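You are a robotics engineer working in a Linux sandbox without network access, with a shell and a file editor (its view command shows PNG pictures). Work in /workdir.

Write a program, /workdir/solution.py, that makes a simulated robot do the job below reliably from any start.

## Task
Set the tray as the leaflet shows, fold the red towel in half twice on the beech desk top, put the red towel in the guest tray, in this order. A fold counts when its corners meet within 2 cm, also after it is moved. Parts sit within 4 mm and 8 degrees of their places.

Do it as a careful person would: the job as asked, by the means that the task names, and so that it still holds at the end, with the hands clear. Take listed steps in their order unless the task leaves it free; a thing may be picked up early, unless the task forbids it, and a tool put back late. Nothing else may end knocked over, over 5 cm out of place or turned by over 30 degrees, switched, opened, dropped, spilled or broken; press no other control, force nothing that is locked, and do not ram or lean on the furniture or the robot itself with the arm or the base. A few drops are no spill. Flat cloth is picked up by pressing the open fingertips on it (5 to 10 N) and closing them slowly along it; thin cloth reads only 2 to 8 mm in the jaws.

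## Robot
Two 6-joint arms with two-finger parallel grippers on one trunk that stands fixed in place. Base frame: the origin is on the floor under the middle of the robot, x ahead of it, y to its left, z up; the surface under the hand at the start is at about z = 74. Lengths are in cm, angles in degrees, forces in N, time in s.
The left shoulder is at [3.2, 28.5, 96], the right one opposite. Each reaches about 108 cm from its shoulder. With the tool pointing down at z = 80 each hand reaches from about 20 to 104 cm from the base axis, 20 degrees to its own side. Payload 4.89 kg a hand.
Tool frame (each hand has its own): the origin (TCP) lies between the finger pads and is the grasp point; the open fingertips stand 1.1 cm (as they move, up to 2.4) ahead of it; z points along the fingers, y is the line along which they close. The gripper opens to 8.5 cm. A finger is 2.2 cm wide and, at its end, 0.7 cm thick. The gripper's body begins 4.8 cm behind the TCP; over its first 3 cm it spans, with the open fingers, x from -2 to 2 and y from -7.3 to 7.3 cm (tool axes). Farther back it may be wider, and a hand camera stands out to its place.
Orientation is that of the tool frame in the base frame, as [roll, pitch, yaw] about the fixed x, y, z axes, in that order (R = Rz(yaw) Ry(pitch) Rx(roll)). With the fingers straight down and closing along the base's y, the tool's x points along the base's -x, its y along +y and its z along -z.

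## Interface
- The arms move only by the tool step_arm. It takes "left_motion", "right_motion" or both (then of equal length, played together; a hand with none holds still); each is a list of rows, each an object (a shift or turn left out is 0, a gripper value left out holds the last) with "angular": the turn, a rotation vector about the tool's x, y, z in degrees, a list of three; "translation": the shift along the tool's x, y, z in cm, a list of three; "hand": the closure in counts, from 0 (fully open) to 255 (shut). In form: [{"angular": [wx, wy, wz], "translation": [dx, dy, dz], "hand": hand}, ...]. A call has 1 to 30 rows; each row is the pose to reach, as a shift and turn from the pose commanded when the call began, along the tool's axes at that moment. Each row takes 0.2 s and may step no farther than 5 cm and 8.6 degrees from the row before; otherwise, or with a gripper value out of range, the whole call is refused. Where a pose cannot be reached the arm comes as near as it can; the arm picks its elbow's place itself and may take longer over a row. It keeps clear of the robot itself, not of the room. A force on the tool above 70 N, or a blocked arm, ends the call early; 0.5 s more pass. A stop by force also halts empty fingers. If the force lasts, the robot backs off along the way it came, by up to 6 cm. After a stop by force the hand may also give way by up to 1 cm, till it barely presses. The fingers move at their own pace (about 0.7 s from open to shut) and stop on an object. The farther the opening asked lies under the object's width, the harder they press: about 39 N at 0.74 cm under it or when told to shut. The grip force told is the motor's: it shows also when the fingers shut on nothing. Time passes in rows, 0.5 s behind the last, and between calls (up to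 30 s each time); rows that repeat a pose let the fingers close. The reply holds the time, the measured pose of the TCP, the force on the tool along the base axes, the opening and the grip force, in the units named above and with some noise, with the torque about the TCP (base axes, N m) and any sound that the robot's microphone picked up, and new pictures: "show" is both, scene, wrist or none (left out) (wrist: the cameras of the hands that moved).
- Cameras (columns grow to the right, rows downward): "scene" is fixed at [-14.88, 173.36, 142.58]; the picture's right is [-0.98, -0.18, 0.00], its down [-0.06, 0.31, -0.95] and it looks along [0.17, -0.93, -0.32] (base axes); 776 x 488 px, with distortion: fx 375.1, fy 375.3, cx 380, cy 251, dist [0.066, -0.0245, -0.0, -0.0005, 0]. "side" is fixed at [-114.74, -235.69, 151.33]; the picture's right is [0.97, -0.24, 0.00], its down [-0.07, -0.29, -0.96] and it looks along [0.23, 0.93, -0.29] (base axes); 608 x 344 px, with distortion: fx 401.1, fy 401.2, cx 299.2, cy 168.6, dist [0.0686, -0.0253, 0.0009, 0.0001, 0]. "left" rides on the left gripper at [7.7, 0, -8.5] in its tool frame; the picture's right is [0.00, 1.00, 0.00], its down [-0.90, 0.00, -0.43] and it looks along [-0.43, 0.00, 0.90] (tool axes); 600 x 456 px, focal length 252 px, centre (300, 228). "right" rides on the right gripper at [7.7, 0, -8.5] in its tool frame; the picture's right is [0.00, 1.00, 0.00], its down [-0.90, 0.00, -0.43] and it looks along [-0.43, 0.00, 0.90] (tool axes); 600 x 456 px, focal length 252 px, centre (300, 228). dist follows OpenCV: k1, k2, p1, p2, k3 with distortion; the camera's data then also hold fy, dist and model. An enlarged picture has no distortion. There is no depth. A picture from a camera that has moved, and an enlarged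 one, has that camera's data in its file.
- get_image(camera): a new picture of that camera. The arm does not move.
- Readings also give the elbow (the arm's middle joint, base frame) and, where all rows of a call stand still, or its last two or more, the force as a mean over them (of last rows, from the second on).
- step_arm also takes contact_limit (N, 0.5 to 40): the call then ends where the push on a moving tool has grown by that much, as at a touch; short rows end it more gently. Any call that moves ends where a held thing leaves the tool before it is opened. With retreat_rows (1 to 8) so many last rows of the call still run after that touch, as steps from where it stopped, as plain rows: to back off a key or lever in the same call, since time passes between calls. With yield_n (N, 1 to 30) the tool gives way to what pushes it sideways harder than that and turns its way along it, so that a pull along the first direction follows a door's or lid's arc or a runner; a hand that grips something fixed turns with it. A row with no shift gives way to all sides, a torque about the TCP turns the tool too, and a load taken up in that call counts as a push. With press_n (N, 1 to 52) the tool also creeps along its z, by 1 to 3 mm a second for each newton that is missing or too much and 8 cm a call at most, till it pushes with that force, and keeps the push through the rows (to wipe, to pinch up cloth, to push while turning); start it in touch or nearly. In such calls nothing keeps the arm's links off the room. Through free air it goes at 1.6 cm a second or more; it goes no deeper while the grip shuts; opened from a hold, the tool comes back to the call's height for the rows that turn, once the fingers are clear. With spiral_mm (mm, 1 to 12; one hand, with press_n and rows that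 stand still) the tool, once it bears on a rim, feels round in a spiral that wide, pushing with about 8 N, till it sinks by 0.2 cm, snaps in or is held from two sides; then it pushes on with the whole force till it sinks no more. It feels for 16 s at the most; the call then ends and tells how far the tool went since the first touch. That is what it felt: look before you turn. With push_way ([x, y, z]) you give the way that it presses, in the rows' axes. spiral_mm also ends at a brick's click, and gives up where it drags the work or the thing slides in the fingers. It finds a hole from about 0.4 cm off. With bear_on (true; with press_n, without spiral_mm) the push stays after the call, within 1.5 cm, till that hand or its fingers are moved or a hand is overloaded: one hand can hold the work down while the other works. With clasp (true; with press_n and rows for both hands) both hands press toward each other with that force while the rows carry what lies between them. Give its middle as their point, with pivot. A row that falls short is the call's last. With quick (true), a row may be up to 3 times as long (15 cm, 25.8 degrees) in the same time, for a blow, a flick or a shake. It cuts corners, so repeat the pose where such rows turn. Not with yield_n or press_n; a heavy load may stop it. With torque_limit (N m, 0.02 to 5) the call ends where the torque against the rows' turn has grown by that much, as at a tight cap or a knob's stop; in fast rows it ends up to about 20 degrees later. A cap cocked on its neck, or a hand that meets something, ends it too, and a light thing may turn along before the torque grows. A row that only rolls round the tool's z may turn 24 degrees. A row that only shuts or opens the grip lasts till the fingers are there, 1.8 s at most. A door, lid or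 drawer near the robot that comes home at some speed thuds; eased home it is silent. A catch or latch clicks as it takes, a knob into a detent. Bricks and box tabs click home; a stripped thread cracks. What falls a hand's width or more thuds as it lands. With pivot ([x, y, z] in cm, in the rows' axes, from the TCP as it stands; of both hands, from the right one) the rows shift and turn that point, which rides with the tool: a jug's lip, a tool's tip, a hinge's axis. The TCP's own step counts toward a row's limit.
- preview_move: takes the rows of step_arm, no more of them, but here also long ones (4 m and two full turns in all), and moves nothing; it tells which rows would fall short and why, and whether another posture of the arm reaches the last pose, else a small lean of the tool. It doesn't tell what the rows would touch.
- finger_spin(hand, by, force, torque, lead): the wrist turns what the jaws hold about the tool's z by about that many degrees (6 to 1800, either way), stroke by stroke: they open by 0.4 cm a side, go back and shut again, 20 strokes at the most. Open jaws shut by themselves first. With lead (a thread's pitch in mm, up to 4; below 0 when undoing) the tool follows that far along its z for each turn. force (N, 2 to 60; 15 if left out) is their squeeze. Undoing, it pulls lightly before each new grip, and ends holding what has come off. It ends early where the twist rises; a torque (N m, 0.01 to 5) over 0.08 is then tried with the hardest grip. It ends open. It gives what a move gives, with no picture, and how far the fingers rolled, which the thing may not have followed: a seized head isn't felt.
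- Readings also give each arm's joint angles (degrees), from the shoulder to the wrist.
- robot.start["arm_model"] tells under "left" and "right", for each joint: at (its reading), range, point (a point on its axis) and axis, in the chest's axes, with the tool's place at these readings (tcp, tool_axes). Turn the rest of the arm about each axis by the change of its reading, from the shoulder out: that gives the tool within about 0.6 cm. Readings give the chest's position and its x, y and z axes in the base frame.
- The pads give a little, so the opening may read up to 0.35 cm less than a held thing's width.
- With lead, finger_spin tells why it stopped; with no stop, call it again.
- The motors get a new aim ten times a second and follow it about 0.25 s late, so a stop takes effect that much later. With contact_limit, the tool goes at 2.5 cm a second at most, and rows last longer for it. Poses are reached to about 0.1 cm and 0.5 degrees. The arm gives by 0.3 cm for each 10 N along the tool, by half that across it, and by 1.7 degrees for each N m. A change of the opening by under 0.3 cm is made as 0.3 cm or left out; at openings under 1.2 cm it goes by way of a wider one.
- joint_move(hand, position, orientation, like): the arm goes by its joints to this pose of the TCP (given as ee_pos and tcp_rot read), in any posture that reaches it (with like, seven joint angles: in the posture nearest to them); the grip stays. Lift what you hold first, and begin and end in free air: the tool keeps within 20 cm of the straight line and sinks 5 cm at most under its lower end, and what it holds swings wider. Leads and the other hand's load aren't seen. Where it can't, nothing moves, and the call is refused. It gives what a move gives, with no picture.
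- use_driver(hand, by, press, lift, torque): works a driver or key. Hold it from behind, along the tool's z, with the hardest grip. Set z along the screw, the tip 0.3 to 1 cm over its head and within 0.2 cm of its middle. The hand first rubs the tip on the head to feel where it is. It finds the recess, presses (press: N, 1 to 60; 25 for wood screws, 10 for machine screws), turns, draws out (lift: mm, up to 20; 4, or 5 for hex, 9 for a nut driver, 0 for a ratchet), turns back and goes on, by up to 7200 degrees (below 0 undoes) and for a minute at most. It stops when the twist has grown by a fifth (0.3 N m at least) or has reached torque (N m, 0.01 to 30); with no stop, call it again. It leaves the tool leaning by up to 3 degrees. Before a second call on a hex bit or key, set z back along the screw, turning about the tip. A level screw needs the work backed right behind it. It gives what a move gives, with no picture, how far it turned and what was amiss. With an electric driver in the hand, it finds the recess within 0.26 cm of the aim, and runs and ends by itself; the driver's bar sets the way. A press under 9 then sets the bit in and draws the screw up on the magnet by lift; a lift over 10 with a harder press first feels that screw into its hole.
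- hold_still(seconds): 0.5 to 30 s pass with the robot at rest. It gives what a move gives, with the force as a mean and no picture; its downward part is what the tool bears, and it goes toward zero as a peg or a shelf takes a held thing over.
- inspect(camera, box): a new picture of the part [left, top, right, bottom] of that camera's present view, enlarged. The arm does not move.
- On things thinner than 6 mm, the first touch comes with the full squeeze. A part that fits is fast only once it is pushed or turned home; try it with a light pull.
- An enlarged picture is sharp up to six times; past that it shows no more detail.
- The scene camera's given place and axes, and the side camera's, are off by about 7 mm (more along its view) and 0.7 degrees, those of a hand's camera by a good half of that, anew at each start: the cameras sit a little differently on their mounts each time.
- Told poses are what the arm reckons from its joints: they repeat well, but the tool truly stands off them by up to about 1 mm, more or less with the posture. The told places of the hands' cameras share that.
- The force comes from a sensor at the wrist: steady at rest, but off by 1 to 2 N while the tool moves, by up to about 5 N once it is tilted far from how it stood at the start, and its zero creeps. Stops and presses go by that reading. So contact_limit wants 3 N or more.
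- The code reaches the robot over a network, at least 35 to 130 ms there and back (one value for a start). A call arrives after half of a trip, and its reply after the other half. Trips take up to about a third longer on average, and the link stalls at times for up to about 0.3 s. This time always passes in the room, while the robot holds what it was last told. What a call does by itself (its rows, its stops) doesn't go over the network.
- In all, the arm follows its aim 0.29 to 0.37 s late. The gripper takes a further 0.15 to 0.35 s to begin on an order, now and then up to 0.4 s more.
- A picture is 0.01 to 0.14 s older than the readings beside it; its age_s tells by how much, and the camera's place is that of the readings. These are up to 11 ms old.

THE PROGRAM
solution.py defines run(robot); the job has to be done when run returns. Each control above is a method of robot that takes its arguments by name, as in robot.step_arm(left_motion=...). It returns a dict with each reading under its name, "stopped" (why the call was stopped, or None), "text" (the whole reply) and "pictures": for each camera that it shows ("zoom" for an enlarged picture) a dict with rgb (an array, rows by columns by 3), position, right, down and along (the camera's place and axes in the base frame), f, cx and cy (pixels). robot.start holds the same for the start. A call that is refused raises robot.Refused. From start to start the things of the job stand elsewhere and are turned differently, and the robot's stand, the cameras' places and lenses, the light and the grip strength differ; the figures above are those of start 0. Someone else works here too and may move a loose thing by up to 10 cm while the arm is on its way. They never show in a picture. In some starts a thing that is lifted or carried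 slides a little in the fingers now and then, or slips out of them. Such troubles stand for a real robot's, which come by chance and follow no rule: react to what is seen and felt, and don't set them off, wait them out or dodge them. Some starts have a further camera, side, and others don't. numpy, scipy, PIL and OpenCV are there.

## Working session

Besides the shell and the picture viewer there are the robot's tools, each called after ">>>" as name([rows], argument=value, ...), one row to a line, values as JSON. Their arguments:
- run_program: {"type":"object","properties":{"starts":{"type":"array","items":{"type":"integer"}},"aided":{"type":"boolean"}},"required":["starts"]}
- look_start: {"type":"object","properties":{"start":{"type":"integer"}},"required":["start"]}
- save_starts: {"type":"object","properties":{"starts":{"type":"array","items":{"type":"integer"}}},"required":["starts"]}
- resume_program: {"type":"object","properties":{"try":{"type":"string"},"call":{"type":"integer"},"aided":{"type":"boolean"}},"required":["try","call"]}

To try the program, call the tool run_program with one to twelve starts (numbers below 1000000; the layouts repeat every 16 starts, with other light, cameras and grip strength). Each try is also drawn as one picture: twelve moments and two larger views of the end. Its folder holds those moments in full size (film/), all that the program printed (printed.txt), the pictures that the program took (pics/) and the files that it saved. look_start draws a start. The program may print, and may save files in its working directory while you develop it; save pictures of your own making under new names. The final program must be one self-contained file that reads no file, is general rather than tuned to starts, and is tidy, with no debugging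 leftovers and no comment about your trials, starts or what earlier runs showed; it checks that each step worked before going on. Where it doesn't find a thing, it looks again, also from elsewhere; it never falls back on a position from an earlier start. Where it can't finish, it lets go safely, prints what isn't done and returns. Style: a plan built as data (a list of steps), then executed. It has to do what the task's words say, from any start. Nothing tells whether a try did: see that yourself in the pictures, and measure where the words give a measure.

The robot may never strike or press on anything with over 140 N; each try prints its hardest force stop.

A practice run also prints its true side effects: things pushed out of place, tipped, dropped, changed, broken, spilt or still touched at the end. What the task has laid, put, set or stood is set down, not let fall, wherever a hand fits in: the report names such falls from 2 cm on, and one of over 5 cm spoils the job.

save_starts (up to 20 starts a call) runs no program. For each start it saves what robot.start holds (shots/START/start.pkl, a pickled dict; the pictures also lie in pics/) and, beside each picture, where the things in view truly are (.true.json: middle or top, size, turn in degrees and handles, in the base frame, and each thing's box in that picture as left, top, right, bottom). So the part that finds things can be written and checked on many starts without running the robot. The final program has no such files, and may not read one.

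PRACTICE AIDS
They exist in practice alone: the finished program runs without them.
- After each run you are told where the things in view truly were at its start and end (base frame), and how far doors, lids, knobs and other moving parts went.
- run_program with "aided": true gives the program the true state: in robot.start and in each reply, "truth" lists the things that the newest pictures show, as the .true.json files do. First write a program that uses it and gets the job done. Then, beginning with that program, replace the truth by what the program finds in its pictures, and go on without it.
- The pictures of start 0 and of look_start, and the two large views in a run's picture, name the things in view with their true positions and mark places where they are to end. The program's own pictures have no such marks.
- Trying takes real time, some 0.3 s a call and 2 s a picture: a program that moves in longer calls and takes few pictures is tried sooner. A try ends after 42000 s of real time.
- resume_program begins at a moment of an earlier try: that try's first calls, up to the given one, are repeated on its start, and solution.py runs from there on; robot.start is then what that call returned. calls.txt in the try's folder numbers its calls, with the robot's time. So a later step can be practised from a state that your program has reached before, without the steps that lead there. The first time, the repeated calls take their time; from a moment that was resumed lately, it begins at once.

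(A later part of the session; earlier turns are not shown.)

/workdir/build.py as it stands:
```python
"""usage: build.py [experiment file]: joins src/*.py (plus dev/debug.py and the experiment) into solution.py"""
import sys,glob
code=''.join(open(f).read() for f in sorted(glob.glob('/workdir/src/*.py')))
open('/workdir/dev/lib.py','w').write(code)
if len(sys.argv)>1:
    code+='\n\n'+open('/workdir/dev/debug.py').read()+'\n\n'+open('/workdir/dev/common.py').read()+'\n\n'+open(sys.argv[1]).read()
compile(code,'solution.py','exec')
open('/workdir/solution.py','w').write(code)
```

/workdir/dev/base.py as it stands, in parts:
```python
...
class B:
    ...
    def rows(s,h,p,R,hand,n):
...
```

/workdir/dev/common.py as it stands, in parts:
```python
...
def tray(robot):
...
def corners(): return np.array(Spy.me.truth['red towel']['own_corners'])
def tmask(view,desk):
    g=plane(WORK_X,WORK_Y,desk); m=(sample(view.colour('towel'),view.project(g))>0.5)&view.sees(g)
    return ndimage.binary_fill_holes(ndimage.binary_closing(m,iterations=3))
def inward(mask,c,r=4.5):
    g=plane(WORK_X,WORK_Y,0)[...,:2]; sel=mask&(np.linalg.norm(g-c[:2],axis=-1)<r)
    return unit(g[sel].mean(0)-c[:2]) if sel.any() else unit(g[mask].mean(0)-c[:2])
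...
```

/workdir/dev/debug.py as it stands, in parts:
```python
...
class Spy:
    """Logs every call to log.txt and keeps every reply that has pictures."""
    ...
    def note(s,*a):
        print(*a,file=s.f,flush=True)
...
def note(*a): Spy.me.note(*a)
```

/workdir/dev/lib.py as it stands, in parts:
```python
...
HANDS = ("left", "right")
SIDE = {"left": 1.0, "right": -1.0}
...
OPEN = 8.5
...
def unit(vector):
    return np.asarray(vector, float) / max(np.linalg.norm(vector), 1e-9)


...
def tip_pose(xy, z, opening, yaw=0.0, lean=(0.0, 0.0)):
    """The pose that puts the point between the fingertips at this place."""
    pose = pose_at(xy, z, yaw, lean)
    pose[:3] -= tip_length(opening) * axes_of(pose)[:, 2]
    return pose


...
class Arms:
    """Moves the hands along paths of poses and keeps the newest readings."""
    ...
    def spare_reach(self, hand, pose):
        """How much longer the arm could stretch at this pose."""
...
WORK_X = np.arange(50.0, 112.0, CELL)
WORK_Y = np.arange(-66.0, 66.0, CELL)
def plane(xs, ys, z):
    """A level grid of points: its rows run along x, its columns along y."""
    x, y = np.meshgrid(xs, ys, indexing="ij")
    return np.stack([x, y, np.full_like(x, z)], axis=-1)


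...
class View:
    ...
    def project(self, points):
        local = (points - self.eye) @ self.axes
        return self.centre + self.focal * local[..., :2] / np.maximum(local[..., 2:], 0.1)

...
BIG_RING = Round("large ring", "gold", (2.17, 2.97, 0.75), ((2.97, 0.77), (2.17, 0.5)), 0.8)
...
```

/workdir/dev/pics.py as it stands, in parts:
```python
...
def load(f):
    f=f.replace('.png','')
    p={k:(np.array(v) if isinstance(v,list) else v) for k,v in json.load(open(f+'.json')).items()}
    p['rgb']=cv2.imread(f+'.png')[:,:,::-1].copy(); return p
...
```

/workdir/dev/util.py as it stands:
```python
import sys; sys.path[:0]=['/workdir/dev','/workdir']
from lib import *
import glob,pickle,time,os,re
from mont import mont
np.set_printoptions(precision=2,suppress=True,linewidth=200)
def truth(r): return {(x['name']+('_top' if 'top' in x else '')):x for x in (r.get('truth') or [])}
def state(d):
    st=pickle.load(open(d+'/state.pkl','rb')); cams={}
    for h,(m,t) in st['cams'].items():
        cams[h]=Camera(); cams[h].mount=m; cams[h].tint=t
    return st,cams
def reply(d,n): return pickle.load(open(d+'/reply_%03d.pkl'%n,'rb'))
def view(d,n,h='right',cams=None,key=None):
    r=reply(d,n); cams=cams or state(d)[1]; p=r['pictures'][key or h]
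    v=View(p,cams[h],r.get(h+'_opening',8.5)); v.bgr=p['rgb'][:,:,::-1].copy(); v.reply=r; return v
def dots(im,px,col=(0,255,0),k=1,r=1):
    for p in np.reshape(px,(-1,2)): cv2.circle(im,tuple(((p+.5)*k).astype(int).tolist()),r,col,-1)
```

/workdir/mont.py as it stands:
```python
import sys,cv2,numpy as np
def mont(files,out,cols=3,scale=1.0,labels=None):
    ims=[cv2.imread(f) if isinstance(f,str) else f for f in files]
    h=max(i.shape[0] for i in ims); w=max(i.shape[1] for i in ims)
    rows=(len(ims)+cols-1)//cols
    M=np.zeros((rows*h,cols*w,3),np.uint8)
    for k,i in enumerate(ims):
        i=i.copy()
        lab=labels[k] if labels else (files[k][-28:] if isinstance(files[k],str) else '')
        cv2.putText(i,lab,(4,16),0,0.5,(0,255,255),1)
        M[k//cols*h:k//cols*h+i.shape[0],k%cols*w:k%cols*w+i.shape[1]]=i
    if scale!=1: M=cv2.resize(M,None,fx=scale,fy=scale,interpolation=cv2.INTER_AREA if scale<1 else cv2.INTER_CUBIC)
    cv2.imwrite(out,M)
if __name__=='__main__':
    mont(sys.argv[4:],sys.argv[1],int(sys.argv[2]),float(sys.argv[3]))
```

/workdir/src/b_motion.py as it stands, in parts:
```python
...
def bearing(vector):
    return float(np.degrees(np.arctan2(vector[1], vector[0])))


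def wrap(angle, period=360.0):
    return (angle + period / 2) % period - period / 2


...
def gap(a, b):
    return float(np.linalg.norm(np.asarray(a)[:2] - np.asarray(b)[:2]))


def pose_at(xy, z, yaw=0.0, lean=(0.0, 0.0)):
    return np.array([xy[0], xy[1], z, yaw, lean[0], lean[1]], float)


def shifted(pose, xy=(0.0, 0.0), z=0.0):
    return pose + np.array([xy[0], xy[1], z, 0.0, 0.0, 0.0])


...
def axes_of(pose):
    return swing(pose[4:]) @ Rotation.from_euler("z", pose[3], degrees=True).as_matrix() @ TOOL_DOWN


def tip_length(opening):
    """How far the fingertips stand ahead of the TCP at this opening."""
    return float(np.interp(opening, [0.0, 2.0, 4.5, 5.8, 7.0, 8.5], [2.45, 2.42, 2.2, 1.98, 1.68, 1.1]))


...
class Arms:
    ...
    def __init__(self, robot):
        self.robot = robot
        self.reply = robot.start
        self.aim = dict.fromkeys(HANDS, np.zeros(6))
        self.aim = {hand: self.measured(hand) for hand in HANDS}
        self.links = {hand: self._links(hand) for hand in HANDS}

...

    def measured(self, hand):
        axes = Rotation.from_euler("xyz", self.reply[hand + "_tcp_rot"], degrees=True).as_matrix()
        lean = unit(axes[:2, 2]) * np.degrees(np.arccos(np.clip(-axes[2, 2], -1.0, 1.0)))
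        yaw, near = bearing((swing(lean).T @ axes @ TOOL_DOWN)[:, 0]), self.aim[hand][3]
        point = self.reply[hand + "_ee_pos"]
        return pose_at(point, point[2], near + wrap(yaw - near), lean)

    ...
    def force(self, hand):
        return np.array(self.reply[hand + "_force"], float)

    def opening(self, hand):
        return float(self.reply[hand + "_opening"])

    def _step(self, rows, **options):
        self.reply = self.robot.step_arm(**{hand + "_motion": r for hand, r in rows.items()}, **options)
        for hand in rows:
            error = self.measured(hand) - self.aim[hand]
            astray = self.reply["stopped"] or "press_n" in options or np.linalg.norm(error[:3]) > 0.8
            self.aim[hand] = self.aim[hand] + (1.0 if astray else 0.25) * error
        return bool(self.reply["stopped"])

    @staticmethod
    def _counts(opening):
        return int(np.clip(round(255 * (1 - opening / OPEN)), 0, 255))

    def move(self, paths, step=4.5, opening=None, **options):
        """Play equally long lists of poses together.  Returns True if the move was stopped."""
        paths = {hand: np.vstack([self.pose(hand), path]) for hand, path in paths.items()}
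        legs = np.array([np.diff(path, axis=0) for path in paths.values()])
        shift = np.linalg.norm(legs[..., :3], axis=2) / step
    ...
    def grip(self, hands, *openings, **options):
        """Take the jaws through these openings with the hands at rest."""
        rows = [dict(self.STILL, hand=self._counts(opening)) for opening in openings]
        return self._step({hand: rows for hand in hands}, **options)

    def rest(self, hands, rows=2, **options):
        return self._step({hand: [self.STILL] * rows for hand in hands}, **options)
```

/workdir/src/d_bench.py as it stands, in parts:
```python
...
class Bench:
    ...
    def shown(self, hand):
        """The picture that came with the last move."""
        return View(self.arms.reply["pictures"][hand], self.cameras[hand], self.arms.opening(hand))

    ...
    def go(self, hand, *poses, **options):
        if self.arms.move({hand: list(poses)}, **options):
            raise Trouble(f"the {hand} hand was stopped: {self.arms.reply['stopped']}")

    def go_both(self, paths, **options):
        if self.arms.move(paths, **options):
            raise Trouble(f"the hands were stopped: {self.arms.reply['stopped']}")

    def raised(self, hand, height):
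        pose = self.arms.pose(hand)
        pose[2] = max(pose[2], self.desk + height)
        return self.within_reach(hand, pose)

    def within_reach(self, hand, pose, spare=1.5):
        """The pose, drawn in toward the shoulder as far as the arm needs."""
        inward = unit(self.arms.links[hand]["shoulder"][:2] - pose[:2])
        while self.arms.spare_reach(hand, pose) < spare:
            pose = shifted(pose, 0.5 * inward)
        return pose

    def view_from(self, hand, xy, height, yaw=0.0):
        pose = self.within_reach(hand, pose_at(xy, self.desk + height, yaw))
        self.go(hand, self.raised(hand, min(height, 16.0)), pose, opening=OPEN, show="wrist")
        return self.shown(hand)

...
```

View /workdir/view/a.png

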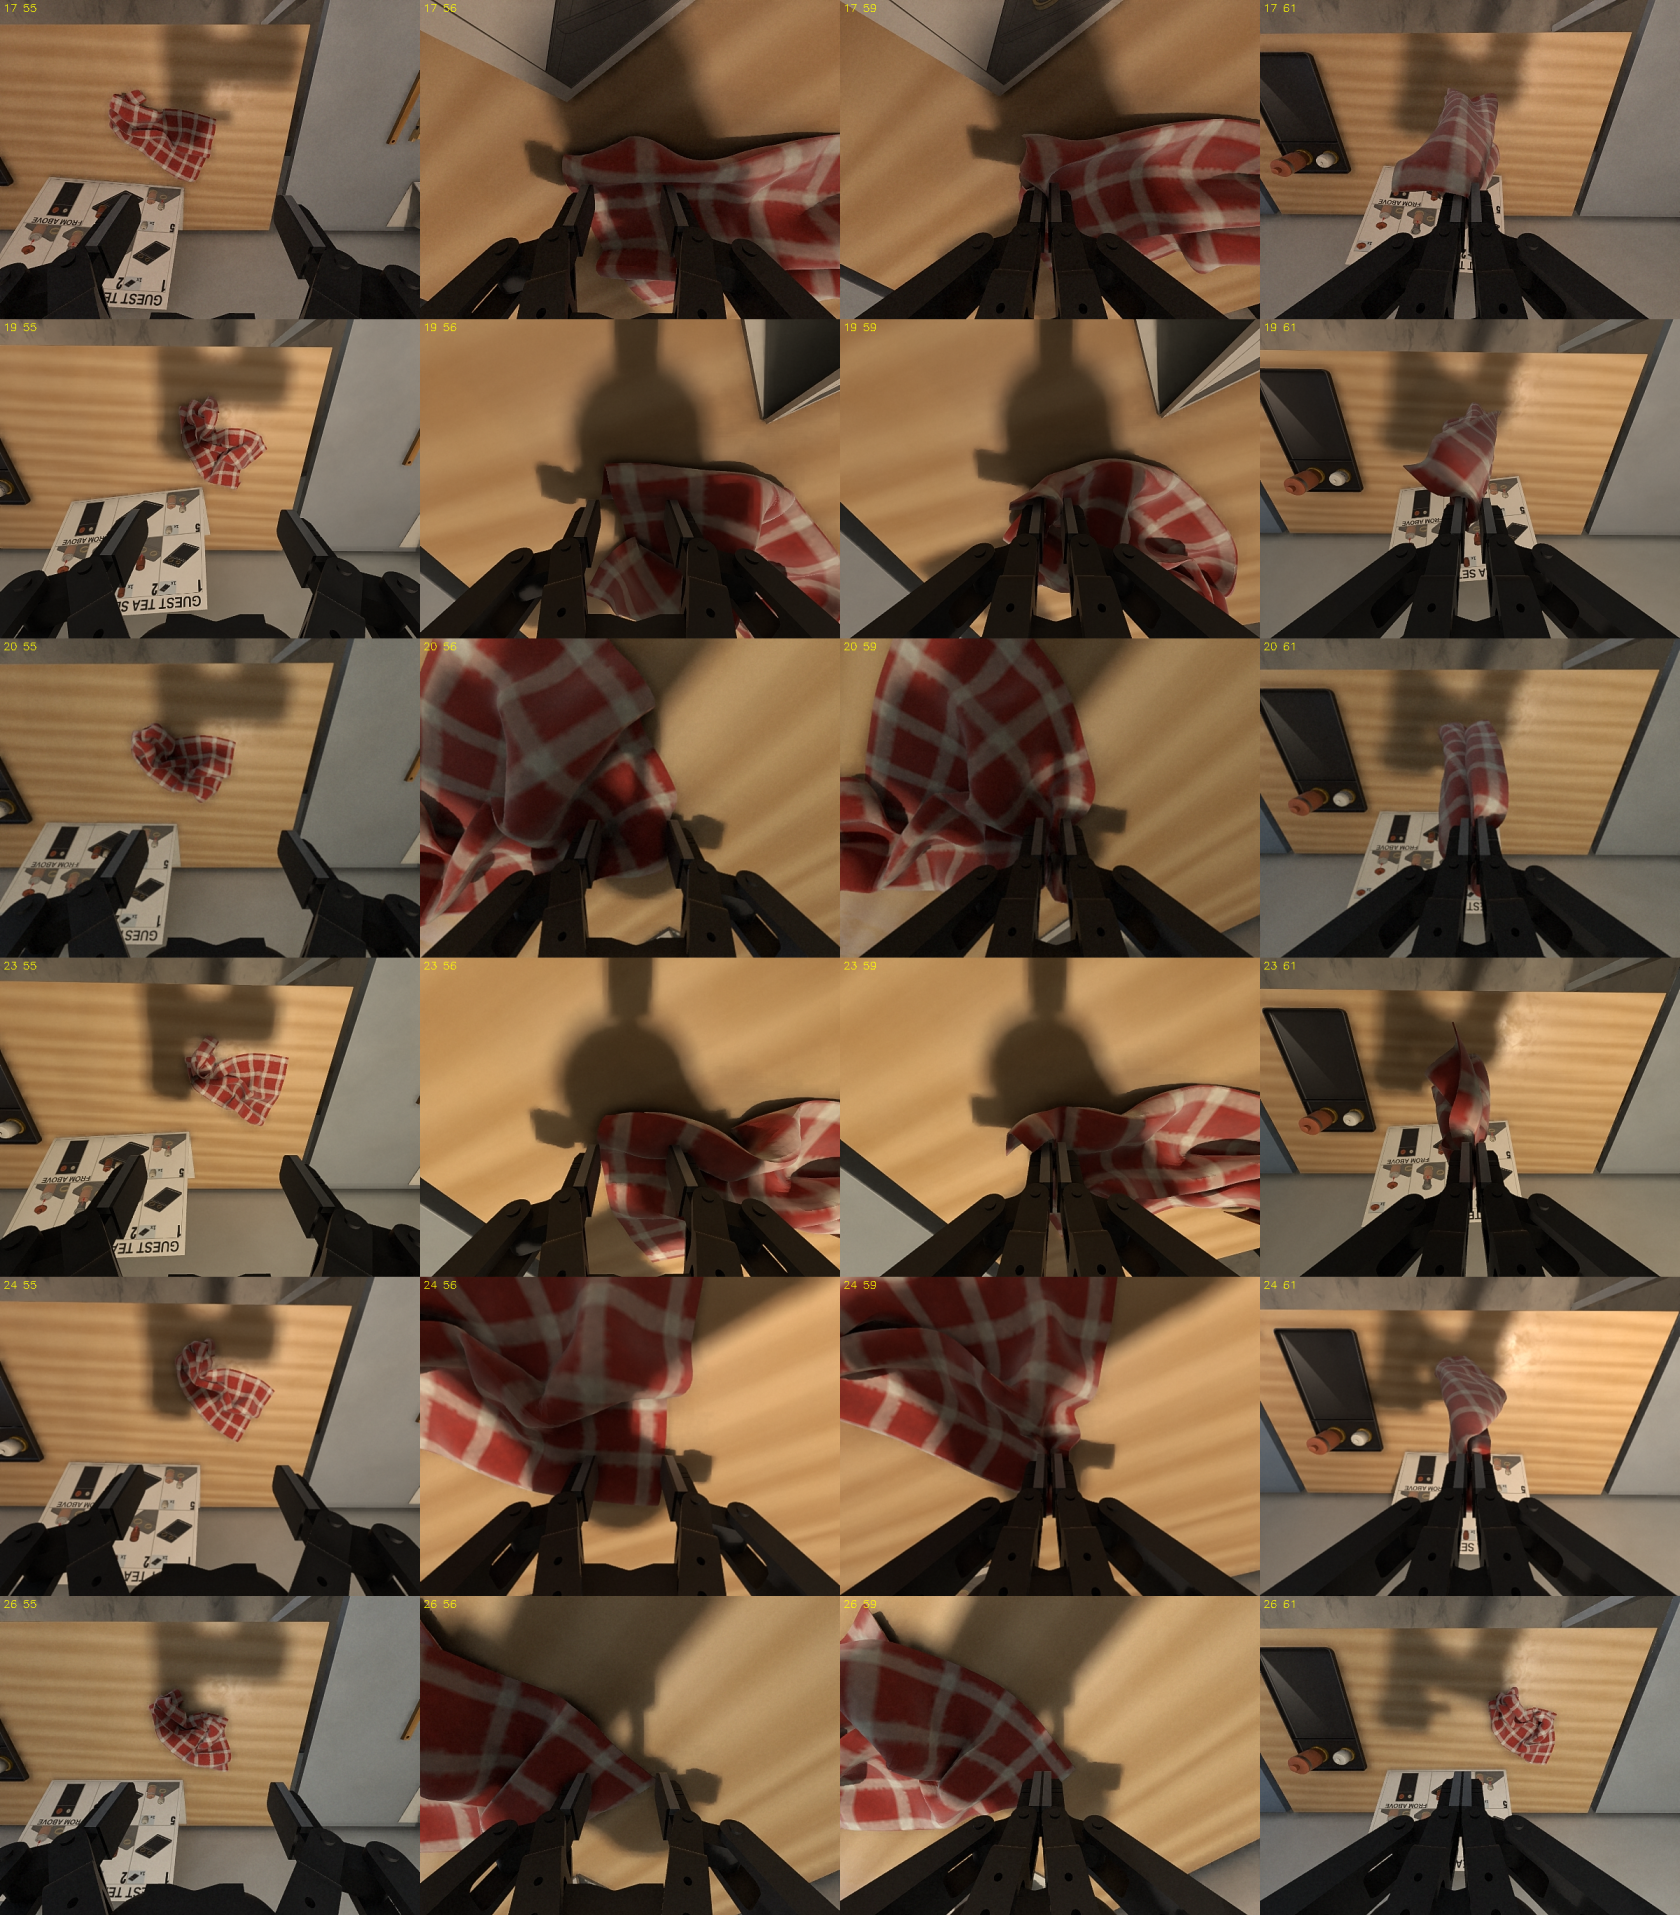

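```bash
cd /workdir && cat > dev/t10.py <<'E'
from util import *
class R: start=pickle.load(open('/workdir/shots/0/start.pkl','rb'))
a=Arms(R); print(a.links['left'])
for z in (75,85,100,112,120):
    print('tips z',z,'(needed outward lean, left hand)')
    print('      ',' '.join('%4d'%y for y in range(-30,31,10)))
    for x in (55,62,70,80,90,97):
        row=[]
        for y in range(-30,31,10):
            out=unit(np.array([x,y])-a.links['left']['shoulder'][:2])
            l=next((l for l in range(0,91,3) if a.spare_reach('left',tip_pose((x,y),z,0,0,l*out))>1.5),-1)
            row.append('%4d'%l)
        print('  x=%d'%x,' '.join(row))
E
python dev/t10.py; cat runs/007_start17/calls.txt | tail -3; python - <<'E'
import pickle
r=pickle.load(open('/workdir/runs/007_start17/reply_062.pkl','rb')); print(r['text'])
E
```

```text
{'shoulder': array([ 5.99, 41.98, 96.01]), 'wrist': np.float64(24.209959), 'aside': np.float64(-13.405427905618817), 'offset': np.float64(9.997184353016017), 'length': np.float64(81.70069420505614)}
tips z 75 (needed outward lean, left hand)
        -30  -20  -10    0   10   20   30
  x=55    0    0    0    0    0    0    0
  x=62    3    0    0    0    0    0    0
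  x=70   12    0    0    0    0    0    0
  x=80   33   15    0    0    0    0    0
  x=90   -1   36   18    9    0    0    0
  x=97   -1   -1   36   24   15    6    3
tips z 85 (needed outward lean, left hand)
        -30  -20  -10    0   10   20   30
  x=55    0    0    0    0    0    0    0
  x=62    6    0    0    0    0    0    0
  x=70   15    0    0    0    0    0    0
  x=80   33   15    3    0    0    0    0
  x=90   -1   36   21    9    3    0    0
  x=97   -1   -1   36   24   15    9    6
tips z 100 (needed outward lean, left hand)
        -30  -20  -10    0   10   20   30
  x=55    6    0    0    0    0    0    0
  x=62   12    0    0    0    0    0    0
  x=70   24    9    0    0    0    0    0
  x=80   39   24   12    0    0    0    0
  x=90   -1   42   27   18    9    6    0
  x=97   -1   -1   45   33   24   18   15
tips z 112 (needed outward lean, left hand)
        -30  -20  -10    0   10   20   30
  x=55   15    0    0    0    0    0    0
  x=62   24    9    0    0    0    0    0
  x=70   33   18    6    0    0    0    0
  x=80   48   33   21   12    3    0    0
  x=90   -1   54   39   27   21   15   12
  x=97   -1   -1   54   42   33   27   24
tips z 120 (needed outward lean, left hand)
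        -30  -20  -10    0   10   20   30
  x=55   24   12    0    0    0    0    0
  x=62   30   18    6    0    0    0    0
  x=70   42   27   15    6    0    0    0
  x=80   57   42   30   21   12    9    3
  x=90   -1   63   45   36   30   24   21
  x=97   -1   -1   63   51   42   36   33
60 159.2 s step_arm
61 162.1 s step_arm
62 163.4 s step_arm
t: 163.4
left_ee_pos: [73.81, 5.63, 120.65]
left_tcp_rot: [-179.4, 0.3, -179.9]
left_force: [0.0, 0.4, -0.6]
left_torque: [-0.04, 0.01, 0.04]
left_opening: 0.2
left_grasp_force: 35.2
left_joint angles: [18.0, 51.9, 0.0, 3.1, 55.5, 89.6, 18.2]
left_elbow: [37.61, 31.0, 122.2]
left hand out of reach, approached as far as the arm can: row 2 (row 2: joint 3 at its end (1 is at the shoulder); short by 2.5 cm and 0.0 degrees)
right_ee_pos: [61.97, -41.91, 102.0]
right_tcp_rot: [179.8, -0.1, 179.7]
right_force: [0.3, -0.7, -0.2]
right_torque: [0.1, 0.02, 0.03]
right_opening: 6.24
right_grasp_force: 0.0
right_joint angles: [-13.8, 9.4, 0.0, 98.0, 107.3, 89.9, -13.5]
right_elbow: [12.9, -43.0, 137.9]
left joints allow a turn about the tool's z of: [190.0, -150.0]
chest position: [0.0, -0.01, 96.0]
chest axes: [[1.0, 0.0, 0.0], [0.0, 1.0, 0.0], [0.0, 0.0, 1.0]]
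```

```bash
cd /workdir && python - <<'E'
s=open('src/b_motion.py').read()
a=s.index('    def _step(self'); b=s.index('    @staticmethod')
s=s[:a]+'''    def _step(self, rows, **options):
        self.reply = self.robot.step_arm(**{hand + "_motion": r for hand, r in rows.items()}, **options)
        errors = {hand: self.measured(hand) - self.aim[hand] for hand in rows}
        short = "press_n" not in options and any(np.linalg.norm(error[:3]) > 1.0 for error in errors.values())
        self.halt = self.reply["stopped"] or ("it fell short" if short else None)
        for hand, error in errors.items():
            self.aim[hand] = self.aim[hand] + (1.0 if self.halt or "press_n" in options else 0.25) * error
        return bool(self.halt)

'''+s[b:]
s=s.replace("        self.reply = robot.start\n","        self.reply = robot.start\n        self.halt = None\n")
s=s.replace('''    def measured(self''','''    def reaching(self, hand, xy, z, yaw, opening=0.0, lean=(0.0, 0.0)):
        """The pose with the fingertips at this place, leaning outward no more than the reach asks for."""
        outward = unit(np.asarray(xy)[:2] - self.links[hand]["shoulder"][:2])
        for angle in np.arange(0.0, 50.0, 2.0):
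            pose = tip_pose(xy, z, opening, yaw, np.asarray(lean) + angle * outward)
            if self.spare_reach(hand, pose) > 2.0:
                break
        return pose

    def measured(self''')
open('src/b_motion.py','w').write(s)
s=open('src/d_bench.py').read()
s=s.replace("{self.arms.reply['stopped']}","{self.arms.halt}")
open('src/d_bench.py','w').write(s)
E
cat >> dev/common.py <<'E'
G=plane(WORK_X,WORK_Y,0)[...,:2]
def blob(m):
    l,n=ndimage.label(m); 
    return l==(1+np.argmax(ndimage.sum(m,l,range(1,n+1)))) if n else m
def tm(bench,v):
    m=tmask(v,bench.desk)
    for p in bench.places.values(): m&=np.linalg.norm(G-p[:2],axis=-1)>9
    return blob(m)
def pinch2(bench,spots,opening=4.5,press=7.0,show='wrist'):
    a=bench.arms; H=list(spots); D=bench.desk
    bench.go_both({h:[a.reaching(h,xy,D+z,yaw,opening) for z in (9,1.0)] for h,(xy,yaw) in spots.items()},opening=opening,show=show)
    a.rest(H,5,press_n=press)
    a.grip(H,*np.linspace(opening,1.3,int((opening-1.3)/0.8+1.5))[1:],0.0,press_n=press)
    note('   pinched',[(a.opening(h),a.reply[h+'_grasp_force']) for h in H])
    bench.go_both({h:[shifted(a.pose(h),z=3)] for h in H},step=2,show=show)
    return all(a.opening(h)>0.08 for h in H)
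def tips(a,h):
    p=a.pose(h); return p[:3]+tip_length(a.opening(h))*axes_of(p)[:,2]
def letgo(bench,H,w=4.5):
    a=bench.arms; a.grip(H,w/2,w)
    bench.go_both({h:[bench.within_reach(h,shifted(a.pose(h),z=9))] for h in H},step=3)
def topview(bench,c,zoom=True):
    a=bench.arms
    bench.go_both({'left':[bench.raised('left',14),bench.within_reach('left',pose_at((c[0],c[1]+6),bench.desk+38))],'right':[bench.raised('right',14),bench.within_reach('right',pose_at((c[0],c[1]-24),bench.desk+38))]},opening=OPEN,show='wrist')
    v=bench.shown('left')
    if zoom:
        px=v.project(np.array([*c,bench.desk])); bench.robot.inspect(camera='left',box=[int(px[0]-160),max(0,int(px[1]-122)),int(px[0]+160),max(0,int(px[1]-122))+244])
    return v
def fit_yaw(y,lim=135):
    y=wrap(y); return y if abs(y)<=lim else wrap(y+180)
def stretch(bench,far):
    a=bench.arms; l,r=tips(a,'left'),tips(a,'right'); u=unit((l-r)[:2]); more=(far-gap(l,r))/2
    a.move({'left':[shifted(a.pose('left'),u*more)],'right':[shifted(a.pose('right'),-u*more)]},step=0.5,contact_limit=3.0,show='both')
    w=gap(tips(a,'left'),tips(a,'right')); note('   stretched to',w,a.force('left'),a.force('right')); return w
def pair(bench,way,w,yaws,**k):
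    a=bench.arms
    bench.go_both({h:[a.reaching(h,(x,y+SIDE[h]*w/2),bench.desk+z,yaws[h]) for x,y,z in way] for h in HANDS},**k)
E
cat > dev/e_t2.py <<'E'
def run(robot):
    robot=Spy(robot); bench=tray(robot); a=bench.arms; D=bench.desk
    X=bench.places[BIG_RING][0]-17; Y=4.0
    v=bench.view_from('left',(74,27),40)
    m=tm(bench,v); mid=G[m].mean(0)
    for att in range(3):
        C=corners(); d=inward(m,C[2],6)
        yaw=fit_yaw(bearing(d)); end=-90 if abs(wrap(yaw-bearing(d)))<1 else 90
        if pinch2(bench,{'left':(C[2][:2]+(3+att)*d,yaw)},6.0): break
    p=a.pose('left')
    bench.go('left',a.reaching('left',mid,D+28,yaw),a.reaching('left',(X-2,10),D+45,end),a.reaching('left',(X-2,Y-26),D+45,end),step=3.5,show='both')
    bench.go('left',a.reaching('left',(X,Y+21),D+2.5,end),step=3,show='wrist')
    v=bench.view_from('right',(X,Y-12),36,0)
    robot.inspect(camera='right',box=[210,30,560,296])
    m=tm(bench,v); P=G[m]; tail=P[np.argmax(np.linalg.norm(P-tips(a,'left')[:2],axis=1))]
    note('   tail',tail,'length',gap(tail,tips(a,'left')))
    d=inward(m,tail,6)
    for att in range(3):
        if pinch2(bench,{'right':(tail+(3+att)*d,fit_yaw(bearing(d)))},6.0): break
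    w=gap(tips(a,'left'),tips(a,'right'))-1; yaws={'left':end,'right':90}
    pair(bench,[(X,Y,12),(X-12,Y,25)],w,yaws,step=3,show='wrist')
    w=stretch(bench,44)-0.8
    pair(bench,[(X-16,Y,24),(X+10,Y,1.2)],w,yaws,step=2.5,show='wrist')
    letgo(bench,HANDS)
    v=topview(bench,(X,Y)); m=tm(bench,v); C=corners()
    # long edges: 2-3 and 4-1
    best=max(((1,2),(3,0)),key=lambda e:abs(C[e[0]][1]-C[e[1]][1]))
    l,r=sorted(best,key=lambda i:-C[i][1])
    spots={};offs={}
    for h,i in (('left',l),('right',r)):
        d=inward(m,C[i]); yaw=min((wrap(bearing(d)+s) for s in (90,-90)),key=abs); spots[h]=(C[i][:2]+2.3*d,yaw); offs[h]=wrap(bearing(d)-yaw)
    if not pinch2(bench,spots): note('MISSED')
    yaws={h:min((wrap(b*-SIDE[h]-offs[h]) for b in (45,135)),key=lambda y:abs(y-spots[h][1])) for h in HANDS}
    yaws={h:spots[h][1] for h in HANDS}
    w=min(gap(tips(a,'left'),tips(a,'right')),30)
    pair(bench,[(X,Y,12),(X-12,Y,28)],w,yaws,step=3,show='wrist')
    w=stretch(bench,38)-0.8
    pair(bench,[(X-17,Y,28),(X+12,Y,1.0)],w,yaws,step=2.5,show='wrist')
    letgo(bench,HANDS)
    topview(bench,(X,Y))
E
python build.py dev/e_t2.py
```

```text
(no output)
```

>>> run_program(starts=[16,18,21,22,27,29], aided=true)

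```text
start 16: the program ran to its end; ended at 225 s after 85 calls; force stops 0; side effects: none; picture: runs/008_start16/film.png
truly, at the start (base frame, cm): clay cup middle [91.3, -11.0, 77.6], turned -79.0 degrees; tea strainer middle [79.3, -21.8, 76.4], turned -10.0 degrees; clay lid middle [60.8, -13.8, 75.5], turned -113.0 degrees; sugar pot middle [68.9, -14.8, 76.8], turned -89.0 degrees; red towel middle [72.8, 24.8, 75.5], its own corners [[66.2, 23.9, 74.1], [69.5, 15.1, 74.1], [86.0, 35.7, 74.1], [71.0, 42.4, 74.1]], 42% lying open; beech desk top top [87.8, -6.0, 74.0], turned -90.0 degrees; guest tray top [74.0, -40.5, 74.5], turned -90.0 degrees; guest tray middle [79.6, -40.5, 75.0], turned -90.0 degrees
truly, at the end (base frame, cm): clay cup middle [92.1, -45.0, 78.1], turned -79.0 degrees; tea strainer middle [92.2, -45.0, 80.1], turned -10.0 degrees; clay lid middle [92.2, -45.0, 83.4], turned -114.0 degrees; sugar pot middle [92.0, -35.5, 77.3], turned -83.0 degrees; red towel middle [82.9, 1.6, 74.5], its own corners [[69.2, -17.8, 75.0], [86.8, -13.5, 74.3], [86.9, 23.4, 75.9], [80.0, 7.5, 75.1]], 44% lying open; beech desk top top [87.8, -6.0, 74.0], turned -90.0 degrees; guest tray top [74.0, -40.5, 74.5], turned -90.0 degrees; guest tray middle [79.6, -40.5, 75.0], turned -90.0 degrees; guest tray leaflet middle [106.6, 2.5, 87.3], turned -92.0 degrees

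start 18: the program ran to its end; ended at 246 s after 91 calls; force stops 0; side effects: none; picture: runs/008_start18/film.png
truly, at the start (base frame, cm): clay cup middle [92.0, -15.7, 77.6], turned 84.0 degrees; tea strainer middle [73.7, -0.6, 76.4], turned 70.0 degrees; clay lid middle [74.0, -18.0, 75.5], turned 50.0 degrees; sugar pot middle [88.1, -7.7, 76.8], turned 123.0 degrees; red towel middle [75.7, 28.5, 75.7], its own corners [[67.7, 24.5, 74.1], [75.7, 18.7, 74.1], [79.2, 41.4, 74.1], [66.3, 33.5, 74.1]], 32% lying open; beech desk top top [87.8, -1.0, 74.0], turned -90.0 degrees; guest tray top [74.0, -35.5, 74.5], turned -90.0 degrees; guest tray middle [79.6, -35.5, 75.0], turned -90.0 degrees
truly, at the end (base frame, cm): clay cup middle [92.1, -40.0, 78.1], turned 94.0 degrees; tea strainer middle [92.1, -40.2, 80.1], turned 71.0 degrees; clay lid middle [92.2, -40.3, 83.4], turned 54.0 degrees; sugar pot middle [92.0, -30.6, 77.3], turned 128.0 degrees; red towel middle [77.9, 4.8, 74.2], its own corners [[87.2, -14.8, 77.0], [64.2, -13.3, 74.1], [66.4, 25.3, 74.1], [86.2, 20.9, 74.2]], 85% lying open; beech desk top top [87.8, -1.0, 74.0], turned -90.0 degrees; guest tray top [74.0, -35.5, 74.5], turned -90.0 degrees; guest tray middle [79.6, -35.5, 75.0], turned -90.0 degrees
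once more: the tea strainer is not between the fingers

start 21: the program ran to its end; ended at 222 s after 85 calls; force stops 0; side effects: none; picture: runs/008_start21/film.png
truly, at the start (base frame, cm): clay cup middle [84.5, -23.9, 77.6], turned -34.0 degrees; tea strainer middle [74.6, -9.5, 76.4], turned -85.0 degrees; clay lid middle [71.9, -18.9, 75.5], turned 94.0 degrees; sugar pot middle [83.0, -13.6, 76.8], turned 22.0 degrees; red towel middle [81.9, 25.1, 75.9], its own corners [[73.5, 22.8, 74.1], [80.5, 15.5, 74.1], [90.8, 37.2, 74.1], [75.0, 34.7, 75.5]], 31% lying open; beech desk top top [87.8, -6.0, 74.0], turned -90.0 degrees; guest tray top [74.0, -40.5, 74.5], turned -90.0 degrees; guest tray middle [79.6, -40.5, 75.0], turned -90.0 degrees
truly, at the end (base frame, cm): clay cup middle [92.0, -44.9, 78.1], turned -24.0 degrees; tea strainer middle [92.1, -44.8, 80.1], turned -81.0 degrees; clay lid middle [92.1, -44.7, 83.4], turned 94.0 degrees; sugar pot middle [92.1, -35.4, 77.3], turned 26.0 degrees; red towel middle [82.6, 1.4, 75.0], its own corners [[72.0, -14.7, 75.1], [86.2, -13.1, 74.4], [86.8, 22.2, 74.1], [73.1, 7.4, 74.3]], 38% lying open; beech desk top top [87.8, -6.0, 74.0], turned -90.0 degrees; guest tray top [74.0, -40.5, 74.5], turned -90.0 degrees; guest tray leaflet middle [104.7, 1.5, 87.3], turned -79.0 degrees; guest tray middle [79.6, -40.5, 75.0], turned -90.0 degrees

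start 22: the program ran to its end; ended at 233 s after 85 calls; force stops 0; side effects: none; picture: runs/008_start22/film.png
truly, at the start (base frame, cm): clay cup middle [89.5, -15.3, 77.6], turned 175.0 degrees; tea strainer middle [89.2, -4.9, 76.4], turned 32.0 degrees; clay lid middle [69.2, -18.0, 75.5], turned -125.0 degrees; sugar pot middle [79.1, -23.5, 76.8], turned -153.0 degrees; red towel middle [81.5, 23.8, 75.7], its own corners [[74.1, 16.3, 74.1], [84.9, 15.6, 74.1], [86.3, 40.2, 74.1], [69.9, 29.2, 74.1]], 37% lying open; beech desk top top [92.8, -6.0, 74.0], turned -90.0 degrees; guest tray top [79.0, -40.5, 74.5], turned -90.0 degrees
truly, at the end (base frame, cm): clay cup middle [97.1, -45.0, 78.1], turned -154.0 degrees; tea strainer middle [97.2, -44.8, 80.1], turned 33.0 degrees; clay lid middle [97.2, -44.7, 83.4], turned -125.0 degrees; sugar pot middle [97.1, -35.5, 77.3], turned -147.0 degrees; red towel middle [86.6, 0.4, 74.7], its own corners [[75.8, -19.2, 74.6], [90.4, -13.2, 76.0], [94.3, 21.5, 76.3], [77.6, 3.3, 75.4]], 42% lying open; beech desk top top [92.8, -6.0, 74.0], turned -90.0 degrees; guest tray top [79.0, -40.5, 74.5], turned -90.0 degrees; guest tray leaflet middle [109.4, 1.2, 87.3], turned -83.0 degrees; guest tray middle [84.6, -40.5, 75.0], turned -90.0 degrees

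start 27: the program ran to its end; ended at 227 s after 85 calls; force stops 0; side effects: none; picture: runs/008_start27/film.png
truly, at the start (base frame, cm): clay cup middle [89.7, -11.2, 77.6], turned -20.0 degrees; tea strainer middle [78.2, -8.1, 76.4], turned -60.0 degrees; clay lid middle [66.5, -16.9, 75.5], turned -71.0 degrees; sugar pot middle [65.6, -7.8, 76.8], turned 142.0 degrees; red towel middle [77.0, 30.9, 75.8], its own corners [[67.4, 29.2, 74.1], [77.1, 22.4, 74.1], [82.1, 42.1, 74.1], [67.9, 35.4, 75.8]], 29% lying open; beech desk top top [87.8, -1.0, 74.0], turned -90.0 degrees; guest tray top [74.0, -35.5, 74.5], turned -90.0 degrees
truly, at the end (base frame, cm): clay cup middle [92.2, -40.1, 78.1], turned -19.0 degrees; tea strainer middle [92.2, -40.1, 80.1], turned -59.0 degrees; clay lid middle [92.2, -40.1, 83.4], turned -32.0 degrees; sugar pot middle [92.1, -30.5, 77.3], turned 147.0 degrees; red towel middle [71.6, -12.3, 75.5], its own corners [[73.0, -18.9, 74.1], [87.7, -14.0, 76.0], [62.5, 4.5, 74.1], [65.2, -2.8, 74.4]], 41% lying open; beech desk top top [87.8, -1.0, 74.0], turned -90.0 degrees; guest tray top [74.0, -35.5, 74.5], turned -90.0 degrees; guest tray middle [79.6, -35.5, 75.0], turned -90.0 degrees; guest tray leaflet middle [108.6, 2.3, 87.3], turned -90.0 degrees

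start 29: the program ran to its end; ended at 244 s after 95 calls; force stops 0; side effects: none; picture: runs/008_start29/film.png
truly, at the start (base frame, cm): clay cup middle [84.1, -1.3, 77.6], turned 124.0 degrees; tea strainer middle [72.6, 2.6, 76.4], turned -61.0 degrees; clay lid middle [72.5, -18.4, 75.5], turned 6.0 degrees; sugar pot middle [83.2, -11.5, 76.8], turned 102.0 degrees; red towel middle [77.0, 26.1, 75.9], its own corners [[69.7, 25.3, 74.3], [73.7, 16.1, 74.1], [89.7, 36.4, 74.1], [72.5, 31.1, 74.7]], 31% lying open; beech desk top top [87.8, -1.0, 74.0], turned -90.0 degrees; guest tray top [74.0, -35.5, 74.5], turned -90.0 degrees; guest tray middle [79.6, -35.5, 75.0], turned -90.0 degrees
truly, at the end (base frame, cm): clay cup middle [92.0, -40.0, 78.1], turned 104.0 degrees; tea strainer middle [92.0, -40.0, 80.1], turned -61.0 degrees; clay lid middle [92.0, -40.0, 83.4], turned 6.0 degrees; sugar pot middle [92.0, -30.5, 77.3], turned 129.0 degrees; red towel middle [83.3, 0.4, 74.8], its own corners [[69.8, -18.3, 74.6], [84.0, -12.9, 74.2], [87.2, 22.5, 76.7], [77.8, 3.6, 75.6]], 39% lying open; beech desk top top [87.8, -1.0, 74.0], turned -90.0 degrees; guest tray top [74.0, -35.5, 74.5], turned -90.0 degrees; guest tray middle [79.6, -35.5, 75.0], turned -90.0 degrees
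once more: the right hand was stopped: stopped in row 7 (right hand): the held thing left the tool; the commanded pose is now the measured one
```

```bash
cd /workdir; for s in 16 18 21 22 27 29; do echo == $s; sed -n '/TRAY DONE/,$p' runs/008_start$s/log.txt | grep -v "^#\|towel" | cut -c1-200 ; done;  cat > dev/zooms.py <<'E'
from util import *
ims=[];lab=[];ds=sorted(glob.glob(f'/workdir/runs/{sys.argv[1]}_start*'),key=lambda d:int(d.split('start')[-1])); rows=[]
for d in ds: rows.append([(f,d.split('start')[-1]+' '+f[-12:-9]) for f in sorted(glob.glob(d+'/pics/*_zoom.png'))])
n=max(map(len,rows))
for r in rows:
    for k in range(n):
        ims.append(r[k][0] if k<len(r) else np.zeros((10,10,3),np.uint8)); lab.append(r[k][1] if k<len(r) else '')
if len(sys.argv)>3:
    idx=np.arange(len(ims)).reshape(-1,n).T.ravel(); ims=[ims[i] for i in idx]; lab=[lab[i] for i in idx]; n=len(rows)
mont(ims,'/workdir/view/a.png',n,float(sys.argv[2]),lab)
E
python dev/zooms.py 008 0.55 T
```

```text
== 16
TRAY DONE
   pinched [(0.32, 10.1)]
   tail [ 67.75 -12.25] length 37.94231388473602
   pinched [(0.4, 10.1)]
   stretched to 39.48719556172078 [ 0.8 -2.2 -0.1] [-0.4  2.2  0. ]
   pinched [(0.24, 11.1), (0.28, 8.8)]
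   stretched to 35.880246417548356 [ 0.7 -1.7 -0.3] [-0.2  1.8  0.2]
== 18
TRAY DONE
   pinched [(0.6, 11.6)]
   tail [ 79.75 -11.75] length 37.0313952750971
   pinched [(0.31, 5.3)]
   stretched to 39.38594244259269 [-0.6 -2.9 -1. ] [ 0.7  1.9 -0.1]
   pinched [(0.41, 2.9), (0.77, 26.8)]
   stretched to 33.528199655838144 [-0.8 -2.2 -1. ] [0.6 2.1 0.3]
== 21
TRAY DONE
   pinched [(0.32, 39.9)]
   tail [ 66.   -12.25] length 38.355808055131654
   pinched [(0.32, 10.0)]
   stretched to 39.35788786887807 [-0.4 -1.5  0.6] [ 0.5  1.1 -0.2]
   pinched [(0.32, 39.7), (0.24, 39.9)]
   stretched to 34.108820491191565 [ 0.7 -1.5  0.1] [ 0.2  1.5 -0.6]
== 22
TRAY DONE
   pinched [(0.27, 8.0)]
   tail [ 79.5  -15.75] length 40.73383608676713
   pinched [(0.37, 10.3)]
   stretched to 43.94536941936252 [ 0.5 -1.1  0.6] [ 0.2  1.7 -0.6]
   pinched [(0.2, 44.4), (0.27, 5.9)]
   stretched to 34.18242116520183 [0.1 0.5 0.6] [ 0.2  0.2 -0.6]
== 27
TRAY DONE
   pinched [(0.99, 19.9)]
   tail [ 62.75 -11.5 ] length 38.52695870393261
   pinched [(0.32, 2.5)]
   stretched to 43.33859309634579 [-0.7 -1.7 -0.8] [-0.7  1.9 -0.1]
   pinched [(0.32, 2.0), (0.45, 5.7)]
MISSED
   stretched to 38.01354750201967 [-1.1 -0.5 -0.3] [-0.3  0.4 -0.9]
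== 29
TRAY DONE
   pinched [(0.48, 4.1)]
   tail [ 62.75 -15.  ] length 41.810559890367934
   pinched [(0.24, 23.5)]
   stretched to 43.80163616191208 [-0.2 -3.5 -1.1] [-0.2  3.3 -0.3]
   pinched [(0.76, 6.6), (0.4, 3.3)]
   stretched to 34.355737021051546 [ 0.  -2.1 -1.1] [-0.3  2.3 -0.6]
```

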